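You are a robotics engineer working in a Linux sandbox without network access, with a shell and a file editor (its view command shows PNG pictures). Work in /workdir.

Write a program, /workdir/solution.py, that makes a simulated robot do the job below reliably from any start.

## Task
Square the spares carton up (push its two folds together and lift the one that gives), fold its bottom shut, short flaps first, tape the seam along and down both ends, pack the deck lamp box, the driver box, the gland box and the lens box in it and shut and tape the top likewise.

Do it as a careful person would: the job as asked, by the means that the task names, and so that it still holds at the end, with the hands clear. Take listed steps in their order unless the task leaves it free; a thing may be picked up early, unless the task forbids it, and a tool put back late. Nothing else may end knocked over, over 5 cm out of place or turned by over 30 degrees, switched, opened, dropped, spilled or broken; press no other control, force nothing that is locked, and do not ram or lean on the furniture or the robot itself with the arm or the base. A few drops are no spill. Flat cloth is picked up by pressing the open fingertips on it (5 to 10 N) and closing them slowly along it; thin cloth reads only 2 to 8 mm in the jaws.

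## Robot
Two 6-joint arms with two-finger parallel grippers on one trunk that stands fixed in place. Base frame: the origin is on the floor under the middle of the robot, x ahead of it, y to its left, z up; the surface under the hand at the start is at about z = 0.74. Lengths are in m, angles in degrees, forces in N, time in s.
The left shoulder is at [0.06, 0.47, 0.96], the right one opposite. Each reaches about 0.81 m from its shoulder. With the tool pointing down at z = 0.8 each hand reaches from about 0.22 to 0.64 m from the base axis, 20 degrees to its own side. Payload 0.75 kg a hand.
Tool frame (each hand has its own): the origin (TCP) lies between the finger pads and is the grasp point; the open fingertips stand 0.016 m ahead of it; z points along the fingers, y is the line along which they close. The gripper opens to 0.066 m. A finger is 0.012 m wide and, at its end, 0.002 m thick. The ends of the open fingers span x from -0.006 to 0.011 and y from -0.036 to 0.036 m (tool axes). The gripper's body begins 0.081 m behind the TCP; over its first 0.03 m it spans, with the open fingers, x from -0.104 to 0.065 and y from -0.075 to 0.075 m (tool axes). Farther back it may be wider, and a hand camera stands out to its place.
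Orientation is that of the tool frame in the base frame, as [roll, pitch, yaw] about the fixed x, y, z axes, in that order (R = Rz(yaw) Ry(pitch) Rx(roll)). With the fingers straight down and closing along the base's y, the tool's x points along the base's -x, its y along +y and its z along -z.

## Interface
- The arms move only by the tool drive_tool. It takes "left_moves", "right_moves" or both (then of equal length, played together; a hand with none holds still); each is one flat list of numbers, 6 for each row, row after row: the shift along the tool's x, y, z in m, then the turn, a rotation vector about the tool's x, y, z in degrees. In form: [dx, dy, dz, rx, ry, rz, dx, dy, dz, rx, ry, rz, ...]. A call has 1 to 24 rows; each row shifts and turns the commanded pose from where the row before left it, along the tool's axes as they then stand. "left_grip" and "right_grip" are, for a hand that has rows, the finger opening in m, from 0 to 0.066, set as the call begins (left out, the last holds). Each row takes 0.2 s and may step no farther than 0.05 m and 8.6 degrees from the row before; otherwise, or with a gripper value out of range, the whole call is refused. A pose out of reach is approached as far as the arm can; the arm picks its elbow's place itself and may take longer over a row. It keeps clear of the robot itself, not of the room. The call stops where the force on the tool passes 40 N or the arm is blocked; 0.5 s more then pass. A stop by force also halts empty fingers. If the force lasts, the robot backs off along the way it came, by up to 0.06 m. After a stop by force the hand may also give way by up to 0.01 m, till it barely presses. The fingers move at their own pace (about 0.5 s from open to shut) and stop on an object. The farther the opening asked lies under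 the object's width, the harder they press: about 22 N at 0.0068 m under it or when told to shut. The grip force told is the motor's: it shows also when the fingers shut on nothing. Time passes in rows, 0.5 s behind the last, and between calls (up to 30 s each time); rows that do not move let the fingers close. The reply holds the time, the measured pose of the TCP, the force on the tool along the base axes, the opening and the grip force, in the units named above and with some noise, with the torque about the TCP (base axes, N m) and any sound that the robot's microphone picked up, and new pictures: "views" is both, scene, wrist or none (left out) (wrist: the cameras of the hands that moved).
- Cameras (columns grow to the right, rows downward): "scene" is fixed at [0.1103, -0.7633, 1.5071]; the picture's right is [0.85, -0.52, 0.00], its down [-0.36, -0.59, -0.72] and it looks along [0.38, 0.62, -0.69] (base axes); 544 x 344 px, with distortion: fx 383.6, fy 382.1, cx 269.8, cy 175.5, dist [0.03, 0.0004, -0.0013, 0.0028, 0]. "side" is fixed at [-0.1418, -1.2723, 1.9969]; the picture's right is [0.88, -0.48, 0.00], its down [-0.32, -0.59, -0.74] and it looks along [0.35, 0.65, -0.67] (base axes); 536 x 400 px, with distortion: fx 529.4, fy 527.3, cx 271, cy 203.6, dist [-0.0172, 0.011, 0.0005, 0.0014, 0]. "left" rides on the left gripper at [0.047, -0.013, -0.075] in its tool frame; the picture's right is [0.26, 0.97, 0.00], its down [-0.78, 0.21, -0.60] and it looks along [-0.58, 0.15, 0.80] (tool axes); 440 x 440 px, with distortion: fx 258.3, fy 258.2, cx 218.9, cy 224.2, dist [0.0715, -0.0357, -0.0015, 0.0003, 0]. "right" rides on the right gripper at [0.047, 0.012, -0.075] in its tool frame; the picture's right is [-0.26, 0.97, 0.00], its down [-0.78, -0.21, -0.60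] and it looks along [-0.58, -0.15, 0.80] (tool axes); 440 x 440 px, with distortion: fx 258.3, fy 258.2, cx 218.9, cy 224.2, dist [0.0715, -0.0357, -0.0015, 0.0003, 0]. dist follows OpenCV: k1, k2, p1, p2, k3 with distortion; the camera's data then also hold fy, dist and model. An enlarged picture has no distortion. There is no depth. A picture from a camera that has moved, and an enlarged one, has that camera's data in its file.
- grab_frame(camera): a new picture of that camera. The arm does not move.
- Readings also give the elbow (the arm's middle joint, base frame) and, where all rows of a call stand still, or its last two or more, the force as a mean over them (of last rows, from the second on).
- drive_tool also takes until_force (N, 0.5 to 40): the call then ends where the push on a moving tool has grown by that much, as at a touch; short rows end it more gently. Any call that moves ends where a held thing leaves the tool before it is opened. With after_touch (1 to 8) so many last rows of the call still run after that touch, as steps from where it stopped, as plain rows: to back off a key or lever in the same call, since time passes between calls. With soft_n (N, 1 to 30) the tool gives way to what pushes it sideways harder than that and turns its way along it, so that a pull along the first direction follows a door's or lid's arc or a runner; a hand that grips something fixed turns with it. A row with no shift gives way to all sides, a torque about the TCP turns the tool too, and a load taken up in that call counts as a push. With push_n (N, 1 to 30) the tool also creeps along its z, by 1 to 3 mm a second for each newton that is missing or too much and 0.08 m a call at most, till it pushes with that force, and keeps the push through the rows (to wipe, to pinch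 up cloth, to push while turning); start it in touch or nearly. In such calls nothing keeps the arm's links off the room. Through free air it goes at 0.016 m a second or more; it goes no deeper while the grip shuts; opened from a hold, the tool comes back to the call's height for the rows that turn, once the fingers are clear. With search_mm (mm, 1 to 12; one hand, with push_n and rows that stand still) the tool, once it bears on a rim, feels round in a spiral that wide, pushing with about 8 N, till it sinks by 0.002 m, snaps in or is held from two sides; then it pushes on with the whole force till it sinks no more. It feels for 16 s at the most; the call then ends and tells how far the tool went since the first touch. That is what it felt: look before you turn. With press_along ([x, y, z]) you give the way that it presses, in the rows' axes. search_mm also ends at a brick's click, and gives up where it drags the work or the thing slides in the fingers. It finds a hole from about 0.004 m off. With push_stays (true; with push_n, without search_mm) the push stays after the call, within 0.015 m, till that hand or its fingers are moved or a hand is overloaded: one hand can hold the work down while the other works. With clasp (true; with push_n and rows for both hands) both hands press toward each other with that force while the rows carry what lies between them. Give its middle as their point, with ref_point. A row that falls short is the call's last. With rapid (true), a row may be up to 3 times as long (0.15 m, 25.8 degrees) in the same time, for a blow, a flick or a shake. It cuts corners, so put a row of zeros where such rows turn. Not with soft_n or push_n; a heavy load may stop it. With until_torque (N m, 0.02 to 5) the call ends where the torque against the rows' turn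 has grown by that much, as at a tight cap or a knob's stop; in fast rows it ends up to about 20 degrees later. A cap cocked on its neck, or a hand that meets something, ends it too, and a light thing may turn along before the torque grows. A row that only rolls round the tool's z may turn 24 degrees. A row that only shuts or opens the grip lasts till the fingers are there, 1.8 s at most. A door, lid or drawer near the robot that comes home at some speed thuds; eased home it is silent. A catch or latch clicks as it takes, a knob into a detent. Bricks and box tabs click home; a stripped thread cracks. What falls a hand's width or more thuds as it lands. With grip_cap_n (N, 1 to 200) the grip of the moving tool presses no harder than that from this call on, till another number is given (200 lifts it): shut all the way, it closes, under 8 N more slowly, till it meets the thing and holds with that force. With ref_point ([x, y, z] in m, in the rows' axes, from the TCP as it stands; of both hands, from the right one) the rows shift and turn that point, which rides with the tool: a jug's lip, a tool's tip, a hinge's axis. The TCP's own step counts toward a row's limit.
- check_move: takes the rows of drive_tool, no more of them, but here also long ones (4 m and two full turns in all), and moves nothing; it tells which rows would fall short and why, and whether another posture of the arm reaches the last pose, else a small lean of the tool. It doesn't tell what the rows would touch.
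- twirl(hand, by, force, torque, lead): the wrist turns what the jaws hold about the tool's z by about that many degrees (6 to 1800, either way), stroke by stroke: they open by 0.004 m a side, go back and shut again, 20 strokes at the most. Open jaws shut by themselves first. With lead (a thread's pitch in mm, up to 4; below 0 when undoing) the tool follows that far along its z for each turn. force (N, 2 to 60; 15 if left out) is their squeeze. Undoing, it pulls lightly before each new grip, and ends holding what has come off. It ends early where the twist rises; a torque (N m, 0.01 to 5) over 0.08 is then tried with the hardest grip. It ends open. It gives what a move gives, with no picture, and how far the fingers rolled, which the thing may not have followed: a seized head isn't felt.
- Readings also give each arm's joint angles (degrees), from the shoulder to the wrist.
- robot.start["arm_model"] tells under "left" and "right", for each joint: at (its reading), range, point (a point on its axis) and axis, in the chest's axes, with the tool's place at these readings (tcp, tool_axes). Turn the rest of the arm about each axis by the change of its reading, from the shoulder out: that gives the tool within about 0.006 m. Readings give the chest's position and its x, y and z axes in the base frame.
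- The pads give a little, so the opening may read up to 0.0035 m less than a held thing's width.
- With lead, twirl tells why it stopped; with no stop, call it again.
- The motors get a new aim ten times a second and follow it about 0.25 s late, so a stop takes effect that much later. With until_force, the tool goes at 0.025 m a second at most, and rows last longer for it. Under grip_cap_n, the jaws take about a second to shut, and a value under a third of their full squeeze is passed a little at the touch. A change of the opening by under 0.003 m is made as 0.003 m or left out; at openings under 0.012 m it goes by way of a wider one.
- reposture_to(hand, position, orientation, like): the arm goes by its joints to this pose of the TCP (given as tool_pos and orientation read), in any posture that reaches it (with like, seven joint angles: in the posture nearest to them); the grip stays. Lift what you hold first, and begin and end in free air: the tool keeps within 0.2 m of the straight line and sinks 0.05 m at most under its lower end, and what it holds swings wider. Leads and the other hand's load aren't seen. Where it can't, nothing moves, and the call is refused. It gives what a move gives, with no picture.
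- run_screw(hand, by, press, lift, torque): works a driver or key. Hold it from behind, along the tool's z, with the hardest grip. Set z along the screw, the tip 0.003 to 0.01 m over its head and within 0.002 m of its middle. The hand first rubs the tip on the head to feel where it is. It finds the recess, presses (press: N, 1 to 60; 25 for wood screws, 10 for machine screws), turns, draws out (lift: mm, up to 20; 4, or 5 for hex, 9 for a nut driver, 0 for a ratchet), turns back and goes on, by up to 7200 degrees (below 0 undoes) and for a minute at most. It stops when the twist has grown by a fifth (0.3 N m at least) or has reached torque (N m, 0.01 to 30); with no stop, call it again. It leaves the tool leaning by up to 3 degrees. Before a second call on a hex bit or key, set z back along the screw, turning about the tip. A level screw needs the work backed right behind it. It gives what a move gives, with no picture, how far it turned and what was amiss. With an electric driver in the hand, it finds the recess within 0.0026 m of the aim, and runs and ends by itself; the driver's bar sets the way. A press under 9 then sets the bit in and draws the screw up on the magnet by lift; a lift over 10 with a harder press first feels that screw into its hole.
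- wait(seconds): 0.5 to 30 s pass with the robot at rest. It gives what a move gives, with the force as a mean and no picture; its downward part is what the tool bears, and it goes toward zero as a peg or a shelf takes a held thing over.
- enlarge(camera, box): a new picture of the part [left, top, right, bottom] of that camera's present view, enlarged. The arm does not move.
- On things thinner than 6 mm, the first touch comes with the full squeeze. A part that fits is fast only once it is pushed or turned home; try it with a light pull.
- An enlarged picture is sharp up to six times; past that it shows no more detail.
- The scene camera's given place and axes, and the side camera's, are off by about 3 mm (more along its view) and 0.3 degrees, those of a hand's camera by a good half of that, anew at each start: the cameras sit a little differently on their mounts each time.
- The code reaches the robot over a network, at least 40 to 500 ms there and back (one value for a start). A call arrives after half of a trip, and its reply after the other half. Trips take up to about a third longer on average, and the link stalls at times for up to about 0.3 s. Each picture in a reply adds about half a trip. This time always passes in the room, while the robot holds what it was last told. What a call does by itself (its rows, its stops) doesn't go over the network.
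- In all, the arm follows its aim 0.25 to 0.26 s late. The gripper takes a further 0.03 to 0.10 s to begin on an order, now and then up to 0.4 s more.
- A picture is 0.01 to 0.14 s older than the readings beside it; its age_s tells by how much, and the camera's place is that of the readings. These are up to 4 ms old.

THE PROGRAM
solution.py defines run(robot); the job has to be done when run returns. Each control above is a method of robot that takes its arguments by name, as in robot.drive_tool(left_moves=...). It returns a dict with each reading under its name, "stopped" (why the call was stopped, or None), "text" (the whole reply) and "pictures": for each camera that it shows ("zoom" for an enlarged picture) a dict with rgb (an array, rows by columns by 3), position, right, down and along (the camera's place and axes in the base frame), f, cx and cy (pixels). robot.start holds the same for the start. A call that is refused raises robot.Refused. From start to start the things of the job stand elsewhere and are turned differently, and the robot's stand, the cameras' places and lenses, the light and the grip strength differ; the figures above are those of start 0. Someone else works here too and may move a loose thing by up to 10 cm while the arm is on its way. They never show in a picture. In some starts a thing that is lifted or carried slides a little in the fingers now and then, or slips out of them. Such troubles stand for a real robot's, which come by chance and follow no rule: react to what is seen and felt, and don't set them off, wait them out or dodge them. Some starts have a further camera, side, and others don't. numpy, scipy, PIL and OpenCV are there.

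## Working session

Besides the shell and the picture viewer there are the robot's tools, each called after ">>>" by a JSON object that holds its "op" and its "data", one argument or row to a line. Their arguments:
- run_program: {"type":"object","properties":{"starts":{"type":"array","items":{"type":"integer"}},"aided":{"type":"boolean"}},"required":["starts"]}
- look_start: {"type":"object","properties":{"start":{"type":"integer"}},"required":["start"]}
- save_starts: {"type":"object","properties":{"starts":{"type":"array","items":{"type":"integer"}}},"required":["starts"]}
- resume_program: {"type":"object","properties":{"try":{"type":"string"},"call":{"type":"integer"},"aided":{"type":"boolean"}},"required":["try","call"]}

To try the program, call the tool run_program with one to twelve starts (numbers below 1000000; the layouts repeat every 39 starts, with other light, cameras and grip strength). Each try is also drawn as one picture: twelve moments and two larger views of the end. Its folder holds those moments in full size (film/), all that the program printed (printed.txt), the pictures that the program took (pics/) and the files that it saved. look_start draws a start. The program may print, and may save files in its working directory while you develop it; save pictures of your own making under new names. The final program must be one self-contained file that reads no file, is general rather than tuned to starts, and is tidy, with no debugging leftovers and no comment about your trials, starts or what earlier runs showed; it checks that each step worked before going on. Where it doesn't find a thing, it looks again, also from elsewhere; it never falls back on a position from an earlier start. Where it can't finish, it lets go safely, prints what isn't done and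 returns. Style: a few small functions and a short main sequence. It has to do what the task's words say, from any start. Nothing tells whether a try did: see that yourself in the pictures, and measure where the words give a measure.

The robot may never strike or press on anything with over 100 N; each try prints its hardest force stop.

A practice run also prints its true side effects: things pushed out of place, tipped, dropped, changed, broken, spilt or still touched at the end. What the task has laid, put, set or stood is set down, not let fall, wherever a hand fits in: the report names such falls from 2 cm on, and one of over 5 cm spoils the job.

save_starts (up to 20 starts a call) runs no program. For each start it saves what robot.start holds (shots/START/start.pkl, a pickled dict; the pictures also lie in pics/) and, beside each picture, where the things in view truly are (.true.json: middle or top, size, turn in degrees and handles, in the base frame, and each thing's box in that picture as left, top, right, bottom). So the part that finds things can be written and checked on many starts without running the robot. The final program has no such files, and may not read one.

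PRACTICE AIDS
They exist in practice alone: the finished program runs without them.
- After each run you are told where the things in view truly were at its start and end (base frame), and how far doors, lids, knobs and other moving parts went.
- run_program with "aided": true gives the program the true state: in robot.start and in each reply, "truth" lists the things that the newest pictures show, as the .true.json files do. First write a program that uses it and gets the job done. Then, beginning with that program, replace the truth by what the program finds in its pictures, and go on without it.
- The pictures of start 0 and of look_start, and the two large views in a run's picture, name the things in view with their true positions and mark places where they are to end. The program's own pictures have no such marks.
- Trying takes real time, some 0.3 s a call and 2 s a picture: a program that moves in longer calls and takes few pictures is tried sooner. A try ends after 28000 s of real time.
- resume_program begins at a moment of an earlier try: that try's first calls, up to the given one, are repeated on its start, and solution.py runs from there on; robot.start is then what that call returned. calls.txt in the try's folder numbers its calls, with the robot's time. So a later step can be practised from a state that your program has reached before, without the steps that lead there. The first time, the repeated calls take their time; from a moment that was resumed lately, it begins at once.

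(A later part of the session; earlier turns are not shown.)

```bash
cd /workdir/dev; cat find.py
```

```text
# ------------------------------------------------------------------- finding

RED, ORANGE, BLUE, GREEN = (1.15, 1.0, 0.18), (1.5, -0.45, 0.45), (-1.05, 0, 0.25), (-0.5, -1.05, 0.2)
TAPE = (1.5, -0.45, 0.35)
COLOURS = {"lens box": RED, "deck lamp box": BLUE, "gland box": ORANGE, "driver box": GREEN}


def patches(view, image, height, size, low, high):
    """Middles of the strongest patches of about that size on a level."""
    seen, places = plan([view], [image], height, 0.005, low, high)
    seen = ndimage.gaussian_filter(np.nan_to_num(seen), size / 0.015, mode="constant")
    peaks = (seen == ndimage.maximum_filter(seen, 15)) & (seen > 0.015)
    return places[peaks][np.argsort(-seen[peaks])[:3], :2]


def surroundings(last, low, high):
    """Where to search: around the place where a thing was last seen, if there is one."""
    return (low, high) if last is None else (last[:2] - 0.15, last[:2] + 0.15)


def face_points(face, count):
    one, other = np.meshgrid(*[np.linspace(0.03, 0.97, count)] * 2)
    return face[0] + one.reshape(-1, 1) * (face[1] - face[0]) + other.reshape(-1, 1) * (face[3] - face[0])


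def best_fit(views, images, model, guesses, spread, spans=SPANS, enough=0.88):
    """Values and quality of the best of the fits from several guesses."""
    best = (None, -1)
    for guess in guesses:
        best = max(best, fit([copy.copy(view) for view in views], images, model, guess, spread, spans), key=lambda f: f[1])
        if best[1] > enough:
            break
    return best


def glimpses(name, view, last=None):
    """Places on the table at which the box's colour shows."""
    return patches(view, view.colour(*COLOURS[name]), BOXES[name][2], 0.06, *surroundings(last, (0.15, -0.35), (0.76, 0.42)))


def spot_box(name, view, last=None):
    """Place and turn of a box on the table, if the view shows it."""
    size, colours = BOXES[name], {other: view.colour(*colour) for other, colour in COLOURS.items()}
    others = ndimage.binary_opening(np.argmax([np.full_like(view.tint, 0.5), colours[name], *colours.values()], 0) > 1)

    def model(place):
        return block(vec(*place[:2], TABLE + size[2] / 2), spin(Z * place[2]), size)

    for near in glimpses(name, view, last):
        things, scale = view.thing(near), view.lens[0, 0] / norm(view.eye - vec(*near, TABLE)) / 1000
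        image = np.where(ndimage.binary_dilation(others, iterations=2), 0, things)
        seen, places = plan([view], [image], size[2] * 0.7, 0.003, near - 0.07, near + 0.07)
        seen[np.linalg.norm(places[..., :2] - near, axis=2) > 0.066] = 0
        rough = find_patch(seen, places, size[:2] + 0.008, range(0, 180, 15))
        guesses = [rough + (0, 0, turn) for turn in (0, 90, 45)] + [vec(*near, rough[2])]
        place, quality = best_fit([view], [image], model, guesses if last is None else [*guesses, last],
                                  vec(0.02, 0.02, 30), [int(mm * scale) + 3 for mm in (16, 10, 6, 3, 2)])
        top = face_points(model(place)[-1], 16)
        if quality > 0.6 and np.isfinite(view.sample(things, 1.1 * top - 0.1 * top.mean(0))).mean() > 0.93:
            shares = {other: np.mean(view.sample(colour, top)) for other, colour in colours.items()}
            if max(shares, key=shares.get) == name and np.mean(view.sample(view.tint, top) < 0.22) > 0.25:
                return place
    return None


def spot_gun(view, last=None):
    """Place and turn of the tape gun on the table, if the view shows it."""
    def model(place):
        return gun_model(vec(*place[:2], GUN_HEIGHT), spin(Z * place[2]))

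    colours = np.maximum(view.colour(*RED), view.colour(*ORANGE))
    for near in patches(view, colours, 0.04, 0.1, *surroundings(last, (0.18, -0.9), (0.72, -0.3))):
        image, scale = view.thing(near, 0.3), view.lens[0, 0] / norm(view.eye - vec(*near, TABLE)) / 1000

        def handle(yaw):
            points = vec(*near, TABLE + 0.04) + np.linspace((-0.18, -0.027, 0), (-0.075, -0.027, 0), 12) @ spin(Z * yaw).T
            return np.nansum(view.sample(colours + 0.3 * image, points))

        yaw = max(range(-180, 180, 4), key=handle)
        guess = vec(*near, yaw) - spin(Z * yaw) @ vec(0.034, 0.0095, 0)
        guesses = [guess + (0, 0, turn) for turn in (0, 8, -8)]
        place, quality = best_fit([view], [image], model, guesses if last is None else [last, *guesses],
                                  vec(0.02, 0.02, 15), [int(mm * scale) + 3 for mm in (25, 14, 8, 4, 2)], 0.7)
        if quality > 0.5:
            return place
    return None


def open_fingers(rig, *hands):
    if any(rig.width(hand) < OPEN - 0.005 for hand in hands):
        rig.grip(**{hand: OPEN for hand in hands})


def look_at(rig, target, distance, **directions):
    """Views of the target by the named hands, each along its azimuth and elevation."""
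    rig.travel(**{hand: [nearest_viewing_pose(hand, target, *direction, distance)] for hand, direction in directions.items()})
    open_fingers(rig, *directions)
    return [rig.look(hand) for hand in directions]


def views_from_both_sides(rig, target):
    for az, el, distance in ((58, 50, 0.43), (42, 60, 0.46), (70, 45, 0.46)):
        try:
            views = look_at(rig, target, distance, left=(-az, el), right=(az, el))
        except Failed:
            rig.go_home(*HANDS)
        else:
            yield views


def find_table_edge(rig):
    """How far ahead the table begins."""
    for y, az in ((0.15, -50), (0.25, -20), (0.1, -75)):
        view, = look_at(rig, vec(0.36, y, TABLE), 0.48, left=(az, 62))
        seen, places = plan([view], [view.tint], 0, 0.004, (0.11, 0.12), (0.4, 0.38))
        rise = np.convolve(np.median(np.nan_to_num(seen), 0), np.repeat((0.2, -0.2), 5), "valid")
        if rise.max() > 0.12:
            return places[0, rise.argmax() + 5, 0] - 0.002
    raise Failed("the table's edge wasn't found")


def find_boxes(rig, names, carton=None):
    """Places of the named boxes. Where a colour shows but no whole box, that spot is looked at from other sides."""
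    sights = [(0.38, 0.15, -50), (0.42, 0.25, -80), (0.48, 0.05, -60), (0.44, 0.25, -15), (0.3, 0.05, -70),
              (0.42, -0.08, -75), (0.54, 0.2, -35)]
    boxes, sights, hints = {}, sights[1:] + sights[:1] if carton else sights, {}
    while sights and len(boxes) < len(names):
        x, y, az = next((spots for name, spots in hints.items() if spots and name not in boxes), sights).pop(0)
        view, = look_at(rig, vec(x, y, TABLE), 0.48, left=(az, 62))
        if carton:
            view.hide(carton.model())
        for name in set(names) - set(boxes):
            if (place := spot_box(name, view)) is not None:
                boxes[name] = place
            elif name not in hints and len(spots := glimpses(name, view)):
                hints[name] = [(*spots[0], az) for az in (-85, -120, -45)]
    return boxes


def find_gun(rig):
    for x, y, az in ((0.42, -0.6, -10), (0.42, -0.45, 15), (0.4, -0.7, -35), (0.32, -0.55, 0)):
        place = spot_gun(*look_at(rig, vec(x, y, TABLE), 0.44, right=(az, 64)))
        if place is not None:
            return place
    raise Failed("the tape gun wasn't found")


def see_held_gun(rig, carton):
    """The right tool's pose on the gun that it holds, as the left camera shows it."""
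    def grasp(values):
        return GUN_GRASP[0] + values[:3], aim(0, 95 + values[3], 180)

    def model(values):
        (point, axes), (at, turn) = rig.at("right"), grasp(values)
        return gun_model(point - axes @ turn.T @ at, axes @ turn.T)

    for turn, el in ((0, 35), (-12, 45), (8, 28)):
        view, = look_at(rig, rig.at("right")[0] - 0.04 * Z, 0.45, left=(carton.az + 180 + turn, el))
        image = view.unless_robot(np.maximum(view.colour(*RED), view.colour(*TAPE)))
        values, quality = best_fit([view], [image], model, [vec(-0.003, 0, 0, el) for el in (3, -8, 13, -20, -33)],
                                   vec(0.005, 0.001, 0.005, 15), (11, 8, 5, 4), 0.55)
        if quality > 0.33 and abs(values[0]) < 0.018:
            return grasp(values)
    raise Failed("the tape gun wasn't seen in the hand")


def off_seam(view, carton, roller):
    """How far aside of the seam the view shows the tape on the roller, whose place is roughly known."""
    def band(image, points, half, margin, reach):
        steps = np.arange(-reach - half - margin, reach + half + margin + 1) / 1000
        profile = np.nanmean(view.sample(image, points[:, None] + steps[:, None] * carton.across), 0)
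        scores = np.convolve(profile, np.pad(np.full(2 * half + 1, 1 / (2 * half + 1)), margin, constant_values=-0.5 / margin), "valid")
        return (scores.argmax() - reach) / 1000, scores.max()

    seam, dark = band(-np.log(view.rgb[..., 0]), np.linspace(*[carton.at(along, 0, carton.rim + 0.002) for along in (-0.06, 0)], 12), 1, 4, 14)
    brown = np.clip(view.tint / 0.3 - 0.8, 0, 1) * (np.abs(view.hue + 0.2) < 0.6)
    tape, clear = band(brown, roller + np.outer(np.linspace(0, 0.04, 20), Z), 24, 8, 36)
    view.scores = seam, dark, tape, clear
    if not clear > 0.25:
        raise Failed("the tape gun's roller wasn't seen")
    return (roller - carton.at(0, 0, 0)) @ carton.across + tape - seam * (dark > 0.25)


def see_flat(rig, flat):
    for views in views_from_both_sides(rig, flat.at(-0.075, 0, 0.05)):
        place, quality = best_fit(views, [view.card() for view in views], flat_model,
                                  [flat.place - (0, 0, 90), spot_flat(views)], vec(0.03, 0.03, 10))
        if quality > 0.75:
            return Carton(LYING, *place + (0, 0, 90), -90)
    raise Failed("the flat carton wasn't found")


def see_carton(rig, *expected):
    """The carton as it is, given what it may be like."""
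    for views in views_from_both_sides(rig, expected[0].at(0, 0, 0.1)):
        images, fits = [view.card() for view in views], []
        rough = find_patch(*plan(views, images, 0.08, 0.01), (0.25, 0.19), np.arange(-40, 41, 10) + expected[0].az)
        for guess in expected:
            values, quality = best_fit(
                views, images, lambda values: Carton(guess.stance, *values).model(),
                [vec(*place, guess.shear, *guess.flaps) for place in (guess.place, rough)],
                vec(0.03, 0.03, 10, 12 if guess.stance == LYING else 0.01, 6, 6, 12, 12), enough=0.8)
            fits.append((quality, Carton(guess.stance, *values)))
            if quality > 0.82:
                break
        quality, carton = max(fits, key=lambda f: f[0])
        if quality > 0.65:
            return carton
    raise Failed("the carton wasn't found")


def boxes_inside(rig, carton):
    """The boxes whose colours show inside the open carton."""
    floor = face_points(panel(carton.at(-0.09, -0.06, 0.035), 0.18 * carton.along, 0.12 * carton.across), 40)
    found = set()
    for az, el in ((-60, 88), (-20, 82), (-80, 80)):
        view, = look_at(rig, carton.at(0, 0, 0.03), 0.44, left=(az, el))
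        shares = {name: np.nanmean(view.sample(view.colour(*colour), floor)) for name, colour in COLOURS.items()}
        rig.shares = shares
        found |= {name for name, share in shares.items() if share > 0.012}
        if len(found) == len(BOXES):
            break
    return found


def is_taped(rig, carton):
    """Whether the long flaps are shut, and tape lies along the seam and down both ends."""
    def share(views, places):
        def looks(view, across):
            points = np.array([carton.at(along, across, carton.rim + height) for along, height in places])
            return np.array([view.sample(layer, points) for layer in (view.tint, np.log(view.rgb[..., 0]))])

        change = [looks(view, 0) - (looks(view, 0.05) + looks(view, -0.05)) / 2 for view in views]
        return np.mean(np.any([(np.abs(tint) > 0.18) | (light > 0.13) for tint, light in change], 0))

    if min(carton.flaps[2:]) < 80:
        return False
    views = look_at(rig, carton.at(0, 0, carton.rim), 0.44, left=(carton.az - 180, 45), right=(carton.az - 10, 45))
    fit(views, [view.card() for view in views], lambda place: carton.toward(place, 1).model(), carton.place, vec(0.003, 0.003, 1))
    shares = [share(views, [(along, 0.002) for along in np.linspace(-0.1, 0.1, 21)])]
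    shares += [share([view], [(END[view.hand] * 0.115, -depth) for depth in np.linspace(0.008, 0.034, 8)]) for view in views]
    carton.shares = shares
    return min(shares) > 0.8
```

```bash
cd /workdir/dev; cat steps.py
```

```text
# ------------------------------------------------------------------- steps

def for_both(path_of):
    return {hand: path_of(hand) for hand in HANDS}


def part(paths, start, end=None):
    return {hand: path[start:end] for hand, path in paths.items()}


def hover(grasp):
    return moved(grasp, 0.03 * Z - 0.08 * grasp[1][:, 2])


def close_in(rig, hand, place, spot, grasp_at, lift):
    """Put the open fingers round a thing, after a look from just above; gives the grasp."""
    grasp = grasp_at(place)
    for _ in range(3):
        rig.travel(**{hand: [hover(grasp), up(grasp, 0.05), grasp, up(grasp, lift)]})
        open_fingers(rig, hand)
        aimed, place = grasp, spot(rig.look(hand), place)
        grasp = None if place is None else grasp_at(place)
        if grasp is None:
            break
        if steps_between(aimed, grasp, 0.02, 15) == 1:
            rig.move(**{hand: [up(grasp, 0.05), grasp]}, step=0.025)
            rig.settle(**{hand: grasp})
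            return grasp
    raise Failed("a thing is no longer where it was seen")


def drag_flat(rig, flat, place):
    """Press on the flat carton and slide it to the place; to turn it too, both hands have to reach it."""
    def path(hand, along, across):
        count = int(max(norm((flat.place - place) / (0.04, 0.04, 7)), 1)) + 2
        return [tips(c.at(along, across, 0.01), aim(c.az - 90 + 62 * MIRROR[hand], 74))
                for c in (flat.toward(place, share) for share in np.linspace(0, 1, count))]

    options = [{hand: path(hand, along, across) for hand, along in points.items()} for points in (
        {"left": 0.05, "right": -0.17}, {"right": -0.06}) for across in (0, 0.04, -0.04, 0.08)]
    paths = next((paths for paths in options if all(within_reach(hand, [up(path[0], 0.1), *path])
                                                    for hand, path in paths.items())), options[4])
    if "left" not in paths:
        rig.go_home("left")
    rig.travel(**{hand: [up(path[0], 0.1), *path] for hand, path in paths.items()})
    rig.move(**{hand: up(path[0], 0.03) for hand, path in paths.items()})
    rig.bear(**paths)
    rig.shift(**dict.fromkeys(paths, 0.1 * Z))


def fold_hook(flat, angle, ahead, down, lean=28):
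    """Right fingertip at the flat carton's free fold, once that is lifted by the angle."""
    across = np.clip(0.318 - flat.at(-0.262, 0, 0)[0], -0.02, 0.035)
    point = flat.at(ahead - 0.112 - 0.15 * cos(angle), across, 0.15 * sin(angle) + 0.002 - down)
    axes = spin(-flat.along * lean) @ aim(flat.az, 88, -45)
    return tips(point + 0.033 * axes[:, 1] * np.sign(axes[:, 1] @ flat.along) + 0.006 * axes[:, 0], axes)


def square_up(rig, flat):
    """The left hand backs one fold; the right pushes the other toward it, lifts it and bends it past square."""
    def backing(el, back=0.0, height=0.0):
        return tips(flat.at(0.111 + back, 0, height), aim(flat.az + 180, el))

    opened = 90 + flat.shear
    low = {"left": backing(72, 0.024), "right": fold_hook(flat, opened, -0.021, 0.002)}
    rig.travel(left=[up(low["left"], 0.1), low["left"]],
               right=[up(low["right"], 0.1), low["right"], fold_hook(flat, 90, 0, 0, 12), fold_hook(flat, 135, 0, 0, 12)])
    rig.move(**for_both(lambda hand: up(low[hand], 0.03)))
    rig.bear(**for_both(lambda hand: [low[hand]]))
    left, right = (rig.at(hand)[0][2] - low[hand][0][2] + 0.001 for hand in HANDS)

    def hooks(*rows):
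        return [up(fold_hook(flat, max(angle, opened), *row), right) for angle, *row in rows]

    rig.move(left=up(low["left"], left), right=up(low["right"], right))
    rig.move(left=backing(72, 0, left), step=0.01, right=hooks(
        (0, 0, 0.002), *[(angle, ahead, 0.002) for angle, ahead in (
            (0, 0.018), (7, 0.018), (15, 0.015), (20, 0.013), (30, 0.01), (40, 0.008), (50, 0.007))]))
    rig.move(left=[backing(el, 0, left + 0.001 * i) for i, el in enumerate((62, 54, 48, 45), 1)], step=0.01,
             right=hooks((60, 0.006, 0.002, 24), (70, 0.005, 0.005, 18), (80, 0.004, 0.01, 12), (88, 0.002, 0.016, 12)))
    rig.move(left=[moved(rig.goal("left"), out * flat.along + rise * Z) for out, rise in ((0.03, 0.01), (0.13, 0.15))])
    rig.move(right=hooks(*[(angle, 0.002, 0.016, 12) for angle in (100, 110, 120, 130, 135)]), step=0.01, rest=15)
    rig.move(right=hooks(*[(angle, 0, 0.008, 12) for angle in (125, 115, 105, 95)],
                         (85, 0, -0.01, 12), (80, 0, -0.06, 12)), step=0.01)


# For each stance, across and upward: where the hands clasp, and how far the carton reaches from its middle.
CLASP_POINT = ((0, 0.09), (0, 0.128), (-0.02, 0.09), (0, 0.085))
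EXTENT = (((-0.127, 0.127), (-0.077, 0.077)), ((-0.077, 0.077), (-0.127, 0.053)),
          ((-0.127, 0.053), (-0.077, 0.077)), ((-0.077, 0.077), (-0.053, 0.053)))


def tumble(rig, carton, place, turn=90):
    """Clasp the end walls, lift the carton, roll it forward by the turn and set it down at the place."""
    offset = vec(*CLASP_POINT[carton.stance]) - (0, MIDDLE_HEIGHT[carton.stance])
    corners = list(itertools.product(*EXTENT[carton.stance]))
    lift, slope, twist = (0.025, 12, 55) if turn else (0, 52, 0)

    def pose(hand, share, gap, lift=0.0, steeper=0):
        c, angle = carton.toward(place, share), turn * share
        roll = np.array([[cos(angle), sin(angle)], [-sin(angle), cos(angle)]])
        across, height = roll @ offset - (0, min(roll[1] @ corner for corner in corners))
        axes = aim(c.az + 180, slope) if hand == "left" else spin(c.along * (angle - twist)) @ aim(c.az, slope + steeper)
        return tips(c.at(END[hand] * gap / 2, across, height + lift), axes)

    paths = for_both(lambda hand: [
        pose(hand, 0, 0.4, 0.12, 13), pose(hand, 0, 0.29), pose(hand, 0, 0.24), pose(hand, 0, 0.211),
        *[pose(hand, share, 0.211, lift) for share in np.linspace(0, 1, 7)],
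        pose(hand, 1, 0.211), pose(hand, 1, 0.29), pose(hand, 1, 0.4, 0.12, 13)])
    rig.travel(**paths)
    rig.move(**part(paths, 1, 3), grips={"left": 0, "right": OPEN})
    rig.move(**part(paths, 3, 4), step=0.007)
    rig.move(**part(paths, 4, 11), step=0.02, turn=5)
    rig.move(**part(paths, 11, 13), step=0.01)
    rig.move(**part(paths, 13))


def slide(rig, carton, place):
    """Pinch both upright short flaps and slide the carton to the place."""
    def pinch(hand, share):
        c = carton.toward(place, share)
        return tips(c.at(END[hand] * 0.121, 0, c.rim + 0.044), spin(-c.across * END[hand] * 12) @ aim(c.az - 90, 90))

    paths = for_both(lambda hand: [up(pinch(hand, 0), 0.07), *[pinch(hand, share) for share in np.linspace(0, 1, 5)],
                                   up(pinch(hand, 1), 0.07)])
    rig.travel(**paths)
    rig.move(**part(paths, 1, 2), grips=for_both(lambda hand: OPEN), step=0.02)
    rig.grip(left=0, right=0)
    rig.move(**part(paths, 2, 6), step=0.015, turn=4)
    rig.grip(left=OPEN, right=OPEN)
    rig.move(**part(paths, 6))


def on_flap(hinge, inward, angle, radius, off):
    """A point off the outside of a flap that is folded inward by the angle."""
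    return hinge + radius * (Z * cos(angle) + inward * sin(angle)) + off * (Z * sin(angle) - inward * cos(angle))


def fold_short_flaps(rig, carton):
    """Bend both short flaps well past flat, so that they stay down when they spring back."""
    def pose(hand, angle, el, radius=0.042, off=0.005):
        inward = -END[hand] * carton.along
        return tips(on_flap(carton.at(END[hand] * 0.112, 0, carton.rim - 0.004), inward, angle, radius, off),
                    aim(azimuth(inward), el, 55))

    paths = for_both(lambda hand: [up(pose(hand, 0, 50, 0.055, 0.035), 0.06), *[pose(hand, *row) for row in (
        (0, 50, 0.055, 0.03), (0, 50, 0.055), (25, 50, 0.052), (50, 55, 0.048), (75, 62, 0.045), (100, 68), (120, 72),
        (136, 76), (149, 82), (110, 72), (85, 72), (80, 72, 0.042, 0.125))]])
    rig.travel(**paths)
    rig.move(**part(paths, 1, 2), grips=for_both(lambda hand: 0))
    rig.move(**part(paths, 2, 10), step=0.01, turn=4)
    rig.call("wait", seconds=5)
    rig.move(**part(paths, 10, 12), step=0.012, turn=4)
    rig.move(**part(paths, 12))


def fold_long_flaps(rig, carton):
    """Fold both long flaps flat; they spring back half way."""
    def pose(hand, angle, off=0.007):
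        hinge = carton.at(0, END[hand] * 0.076, carton.rim)
        return tips(on_flap(hinge, -END[hand] * carton.across, angle, 0.054, off),
                    aim(carton.az + 160, 45, 90) if hand == "left" else aim(carton.az - 20, 55, 90))

    def path(hand):
        first = max(carton.flaps[2 + HANDS.index(hand)] - 12, 0)
        return [up(pose(hand, first, 0.037), 0.07 * cos(first)), pose(hand, first, 0.028),
                *[pose(hand, angle) for angle in np.linspace(first, 94, 9)],
                pose(hand, 70), pose(hand, 45), up(pose(hand, 30, 0.027), 0.06)]

    paths = for_both(path)
    rig.travel(**paths)
    rig.move(**part(paths, 1, 2), grips=for_both(lambda hand: 0))
    rig.push_along(**part(paths, 1, 11))
    rig.call("wait", seconds=8)
    rig.move(**part(paths, 11, 13), step=0.012)
    rig.move(**part(paths, 13))


# ---------------------------------------------------------------- tape gun

GUN_MIDDLE, GUN_MASS, GUN_SQUEEZE, GUN_SAG = vec(0.02, 0, 0), 0.43, 24, 0.012
WALL, LEG = 0.126, 0.046


class Roller:
    """The roller of the held tape gun. Its rows give its place along the seam, its height over the top,
    and how the handle leans ahead and aside."""

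    def __init__(self, rig, carton, grasp):
        self.rig, self.carton, self.grasp, self.row = rig, carton, grasp, vec(-0.17, 0.035, -40, 0)

    def pose(self, row):
        c, (along, height, lean, aside) = self.carton, row
        axes = spin(c.along * aside) @ spin(-c.across * lean) @ np.column_stack([-Z, -c.along, -c.across])
        point = c.at(along, GUN_SAG * max(sin(lean), 0), c.rim + 0.002 + height)
        return point + axes @ (self.grasp[0] - ROLLER), axes @ self.grasp[1]

    def path(self, *rows):
        return [self.pose(row) for a, b in zip((self.row, *rows), rows)
                for row in np.linspace(a, b, int(abs(b[2] - a[2]) / 8) + 2)[1:]]

    def go(self, *rows, step=0.008):
        """Follow the rows; tells whether tape was heard to come off the roll."""
        self.rig.heard = ""
        self.rig.move(right=self.path(*rows), step=step, turn=4.5)
        self.row = vec(*rows[-1])
        return "rip" in self.rig.heard

    def nudge(self, along=0.0, height=0.0):
        return self.go(self.row + (along, height, 0, 0))

    def point(self):
        (point, axes), (at, turn) = self.rig.at("right"), self.grasp
        return point + axes @ turn.T @ (ROLLER - at)

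    def place(self):
        """Where the roller is by the readings: along the seam, and over the top."""
        way = self.point() - self.carton.at(0, 0, self.carton.rim + 0.002)
        return way @ self.carton.along, way[2]

    def centre(self):
        """Tilt the gun till the left camera shows the roller in line with the seam."""
        for _ in range(4):
            self.go(self.row)
            off, (at, turn) = off_seam(self.rig.look("left"), self.carton, self.point()), self.grasp
            if abs(off) < 0.005:
                return
            self.grasp = at, spin(-Y * np.degrees(off / (ROLLER - at)[0])) @ turn
        raise Failed("the roller couldn't be lined up with the seam")


def on_gun(place):
    return vec(*place[:2], GUN_HEIGHT) + spin(Z * place[2]) @ GUN_GRASP[0], spin(Z * place[2]) @ GUN_GRASP[1]


def lifted(grasp):
    """High over the grasp, and no farther out than the arm reaches there."""
    out = (grasp[0] - SHOULDER["right"]) * (1, 1, 0)
    return moved(grasp, 0.3 * Z - unit(out) * max(norm(out) - 0.43, 0))


def take_gun(rig, homes):
    """Pick the gun up by its handle; it is to go back to where it was first taken from."""
    grasp = close_in(rig, "right", find_gun(rig), spot_gun, on_gun, 0.15)
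    homes.append(grasp)
    rig.grip(right=0, squeeze=GUN_SQUEEZE)
    if not 0.019 < rig.width("right") < 0.027:
        raise Failed("the fingers missed the tape gun's handle")
    arm = rig.arms["right"]
    arm.load, arm.taken_from = (GUN_MASS, GUN_GRASP[1].T @ (GUN_MIDDLE - GUN_GRASP[0])), homes[0]
    rig.move(right=up(grasp, 0.15), step=0.015)
    rig.move(right=lifted(grasp), step=0.025)


def carrying(azimuth, pitch=10):
    """Joint angles that hold the right hand high, its jaws pointing upward by the pitch."""
    return vec(azimuth, -25, 125, 0, -10 - pitch, 0)


def right_the_gun(rig, carton):
    """Point the jaws upward till the drooping gun has sunk square to them, and bring it to the carton."""
    roller, pitch = Roller(rig, carton, GUN_GRASP), 58
    for _ in range(3):
        rig.swing("right", carrying(0, pitch))
        rig.call("wait", seconds=1.5)
        rig.reposture("right", *roller.path(roller.row, (-WALL, -LEG, -65, 6), (0, 0, 0, 0), (WALL, 0, 78, 15)))
        roller.grasp = see_held_gun(rig, carton)
        droop = np.degrees(np.arcsin(roller.grasp[1][0, 2]))
        if droop < 4:
            return roller
        pitch = min(pitch + droop + 5, 88)
    raise Failed("the tape gun sits askew in the hand")


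def return_gun(rig):
    """Lay the gun back, a little short of its place: it droops, and slides ahead as it settles."""
    pose = rig.arms["right"].taken_from
    pose = moved(pose, -0.008 * pose[1] @ GUN_GRASP[1][0])
    rig.swing("right", carrying(rig.arms["right"].q[0] - 10))
    rig.swing("right", carrying(0))
    rig.reposture("right", lifted(pose), up(pose, 0.16), pose)
    rig.move(right=up(pose, 0.16), step=0.03)
    with suppress(Failed):
        rig.move(right=up(pose, 0.002), step=0.01)
        rig.arms["right"].load = NO_LOAD
        rig.move(right=pose)
    rig.release("right")
    rig.move(right=up(pose, 0.15))


def hold_flaps(rig, carton):
    """Press both long flaps flat with the open left fingers, either side of the gap between them."""
    across = FLAP / 2 * (sin(carton.flaps[3]) - sin(carton.flaps[2]))
    path = [tips(carton.at(0.01, share * across, carton.rim + height), aim(carton.az + 180, 45))
            for share, height in ((1, 0.1), (1, 0.065), (1, 0.035), (0, -0.03))]
    rig.travel(left=path)
    rig.move(left=path[1], grips={"left": OPEN})
    rig.settle(left=path[1])
    rig.move(left=path[2:], step=0.008)
    if not 0.026 < rig.at("left")[0][2] - path[-1][0][2] < 0.046:
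        raise Failed("the flaps don't lie flat")


def hold_aside(rig, carton):
    """Move the left hand's hold off the seam, out of the roller's way."""
    def pose(along, across, height):
        return tips(carton.at(along, across, carton.rim + height), aim(carton.az + 118, 38))

    rig.move(left=[up(rig.goal("left"), 0.07), pose(0.07, 0.07, 0.04), pose(0.04, 0.058, 0.02)], grips={"left": 0})
    rig.move(left=pose(0.04, 0.058, -0.03), step=0.01)


def tape_first_end(roller):
    """Push the roller against the near end till the tape takes, roll it up the wall and onto the top."""
    lean = -62 if roller.carton.stance == UPRIGHT else -70
    roller.go((-WALL - 0.02, -LEG, lean, 6), step=0.02)
    stuck = any(roller.nudge(push) for push in (0.019, *[0.003] * 9))
    along, onto = roller.row[0] + 0.003, np.clip(roller.place()[0] + WALL, 0, 0.012) - 0.102
    if not (roller.go((along, -LEG, lean, 6), (along + 0.001, -0.025, -70, 6), (along + 0.002, 0, -70, 6),
                      (-0.112, 0.022, -65, 0), (-0.11, 0.022, 0, 0), (onto, 0.02, 0, 0)) or stuck):
        raise Failed("the tape didn't take")


def tape_along(roller, to):
    """Bear down on the roller and run it along the seam; should it sink, it has dropped off the edge."""
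    for _ in range(8):
        along, height = roller.row[0], roller.place()[1]
        missing = 0.013 - (height - roller.row[1])
        if height < -0.016:
            roller.go((along, 0.02, 0, 0), (along + 0.012, 0.02, 0, 0))
        elif missing > 0.002:
            roller.nudge(height=-min(missing, 0.013))
        else:
            roller.go((to, roller.row[1], 0, 0))
            return
    raise Failed("the roller didn't meet the top")


def tape_second_end(rig, roller):
    """Push the roller against the far end: the gun turns in the jaws, so that it runs down the wall. Then cut."""
    shut = rig.width("right")
    roller.go((0.1, 0.011, 10, 0), (0.108, 0.011, 65, 0), (0.13, 0.005, 78, 8), (0.136, -0.013, 78, 15), (0.106, -0.013, 78, 15))
    while roller.row[0] > 0.07 and rig.width("right") < shut + 0.0034:
        roller.nudge(-0.006)
    roller.grasp, roller.row = (roller.grasp[0], spin(Z * 15) @ roller.grasp[1]), vec(WALL + 0.01, -LEG, 60, 15)
    roller.go((0.16, -0.035, 55, 5), (0.2, -0.035, 35, -5), (0.25, -0.03, 15, -5), (0.19, 0.03, 5, 0), step=0.012)


def lay_tape(rig, carton):
    roller = right_the_gun(rig, carton)
    hold_flaps(rig, carton)
    roller.centre()
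    tape_first_end(roller)
    roller.centre()
    tape_along(roller, -0.05)
    hold_aside(rig, carton)
    tape_along(roller, 0.03)
    tape_along(roller, 0.098)
    tape_second_end(rig, roller)
    return_gun(rig)
    rig.shift(left=0.1 * Z + 0.06 * carton.along)


# ------------------------------------------------------------------- boxes

PACKING_EL, FLOOR, EASY_SPOT = 65, 0.008, vec(0.42, 0.15)
# In the carton: where each box comes down, where it is slid to, and its place across.
PACKING = {"lens box": (0.028, 0.028, 0.022), "deck lamp box": (-0.028, 0.026, 0.036),
           "gland box": (0.026, 0.026, -0.031), "driver box": (-0.031, -0.031, 0.026)}


def box_grasp(name, place, els=(90, 80, 70, 60, 50), ahead=0.0, height=0.012):
    """The best grasp across the box that the left arm reaches, if any."""
    options = []
    for el, turn in itertools.product(els, range(0, 360, 90 if name == "deck lamp box" else 180)):
        az = place[2] + turn
        grasp = tips(vec(*place[:2], TABLE + height) + ahead * heading(az), aim(az, el))
        if within_reach("left", [hover(grasp), up(grasp, 0.05), grasp]):
            options.append((abs(wrap(az - azimuth(grasp[0] - SHOULDER["left"]))) / 20 - el, grasp))
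    return min(options, key=lambda o: o[0])[1] if options else None


def packing_grasp(name, place):
    return box_grasp(name, place, [PACKING_EL], 0.036 - abs(PACKING[name][2]), BOXES[name][2] - 0.011)


def take_box(rig, name, place, grasp_at, lift):
    grasp = close_in(rig, "left", place, partial(spot_box, name), partial(grasp_at, name), lift)
    rig.grip(left=0)
    if not -0.005 < rig.width("left") - BOXES[name][1] < 0.004:
        raise Failed(f"the fingers missed the {name}")
    rig.arms["left"].taken_from = grasp
    rig.move(left=up(grasp, lift))
    return grasp


def set_box_down(rig, pose):
    rig.travel(left=[up(pose, 0.08), pose])
    rig.move(left=[up(pose, 0.015), up(pose, 0.001)], step=0.015)
    rig.release("left")
    rig.move(left=up(pose, 0.1))


def drag_box(rig, name, place):
    """Press on a box that the left hand can't get round, and slide it toward a spot where it can."""
    way = vec(*(EASY_SPOT - place[:2]), 0)
    start = vec(*place[:2], TABLE + BOXES[name][2]) - 0.005 * unit(way)
    points = [start + share * way * min(1, 0.14 / norm(way)) for share in (0, 0.5, 1)]
    for el, hand, inward in itertools.product((70, 60, 50, 44, 38), HANDS, (False, True)):
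        path = [tips(point, aim(190 if inward else azimuth(point - SHOULDER[hand]), el)) for point in points]
        path = [up(path[0], 0.08), up(path[0], 0.012), *[up(pose, -0.009) for pose in path], up(path[-1], 0.09)]
        if within_reach(hand, path):
            rig.travel(**{hand: path})
            rig.move(**{hand: path[1:5]}, step=0.012, grips={hand: 0.018})
            rig.move(**{hand: path[5]})
            return rig.go_home("right")
    raise Failed(f"the {name} is out of reach")


def park(rig, name, boxes, places):
    """Stand the box out of the carton's way, by the left arm; gives its new place."""
    if box_grasp(name, boxes[name]) is None:
        return drag_box(rig, name, boxes[name])
    grasp = take_box(rig, name, boxes[name], box_grasp, 0.08)
    x = max(places.parking, key=lambda x: min([0.08] + [norm((x, PARKING_Y) - place[:2])
                                                        for other, place in boxes.items() if other != name]))
    el = np.degrees(np.arcsin(min(-grasp[1][2, 2], 1)))
    set_box_down(rig, tips(vec(x, PARKING_Y, TABLE + 0.012), aim(-90, el)))
    return vec(x, PARKING_Y, 90)


def pack(rig, name, place, carton):
    """Set the box down in the carton, clear of where the short flaps will be bent in."""
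    first, last, across = PACKING[name]
    side, height = np.sign(across), max(FLOOR + BOXES[name][2] - 0.011, 0.028)

    def pose(along, lift):
        return tips(carton.at(along, side * 0.036, height + lift), aim(carton.az - 90 * side, PACKING_EL))

    way = [pose(first, 0.19), pose(first, 0.02), pose(first, 0.003), pose(last, 0.002)]
    take_box(rig, name, place, packing_grasp, 0.2)
    rig.travel(left=way)
    rig.move(left=way[1], step=0.025)
    rig.move(left=way[2:], step=0.01)
    rig.release("left", BOXES[name][1] + 0.008)
    rig.move(left=pose(last, 0.18), step=0.025)
    return True
```

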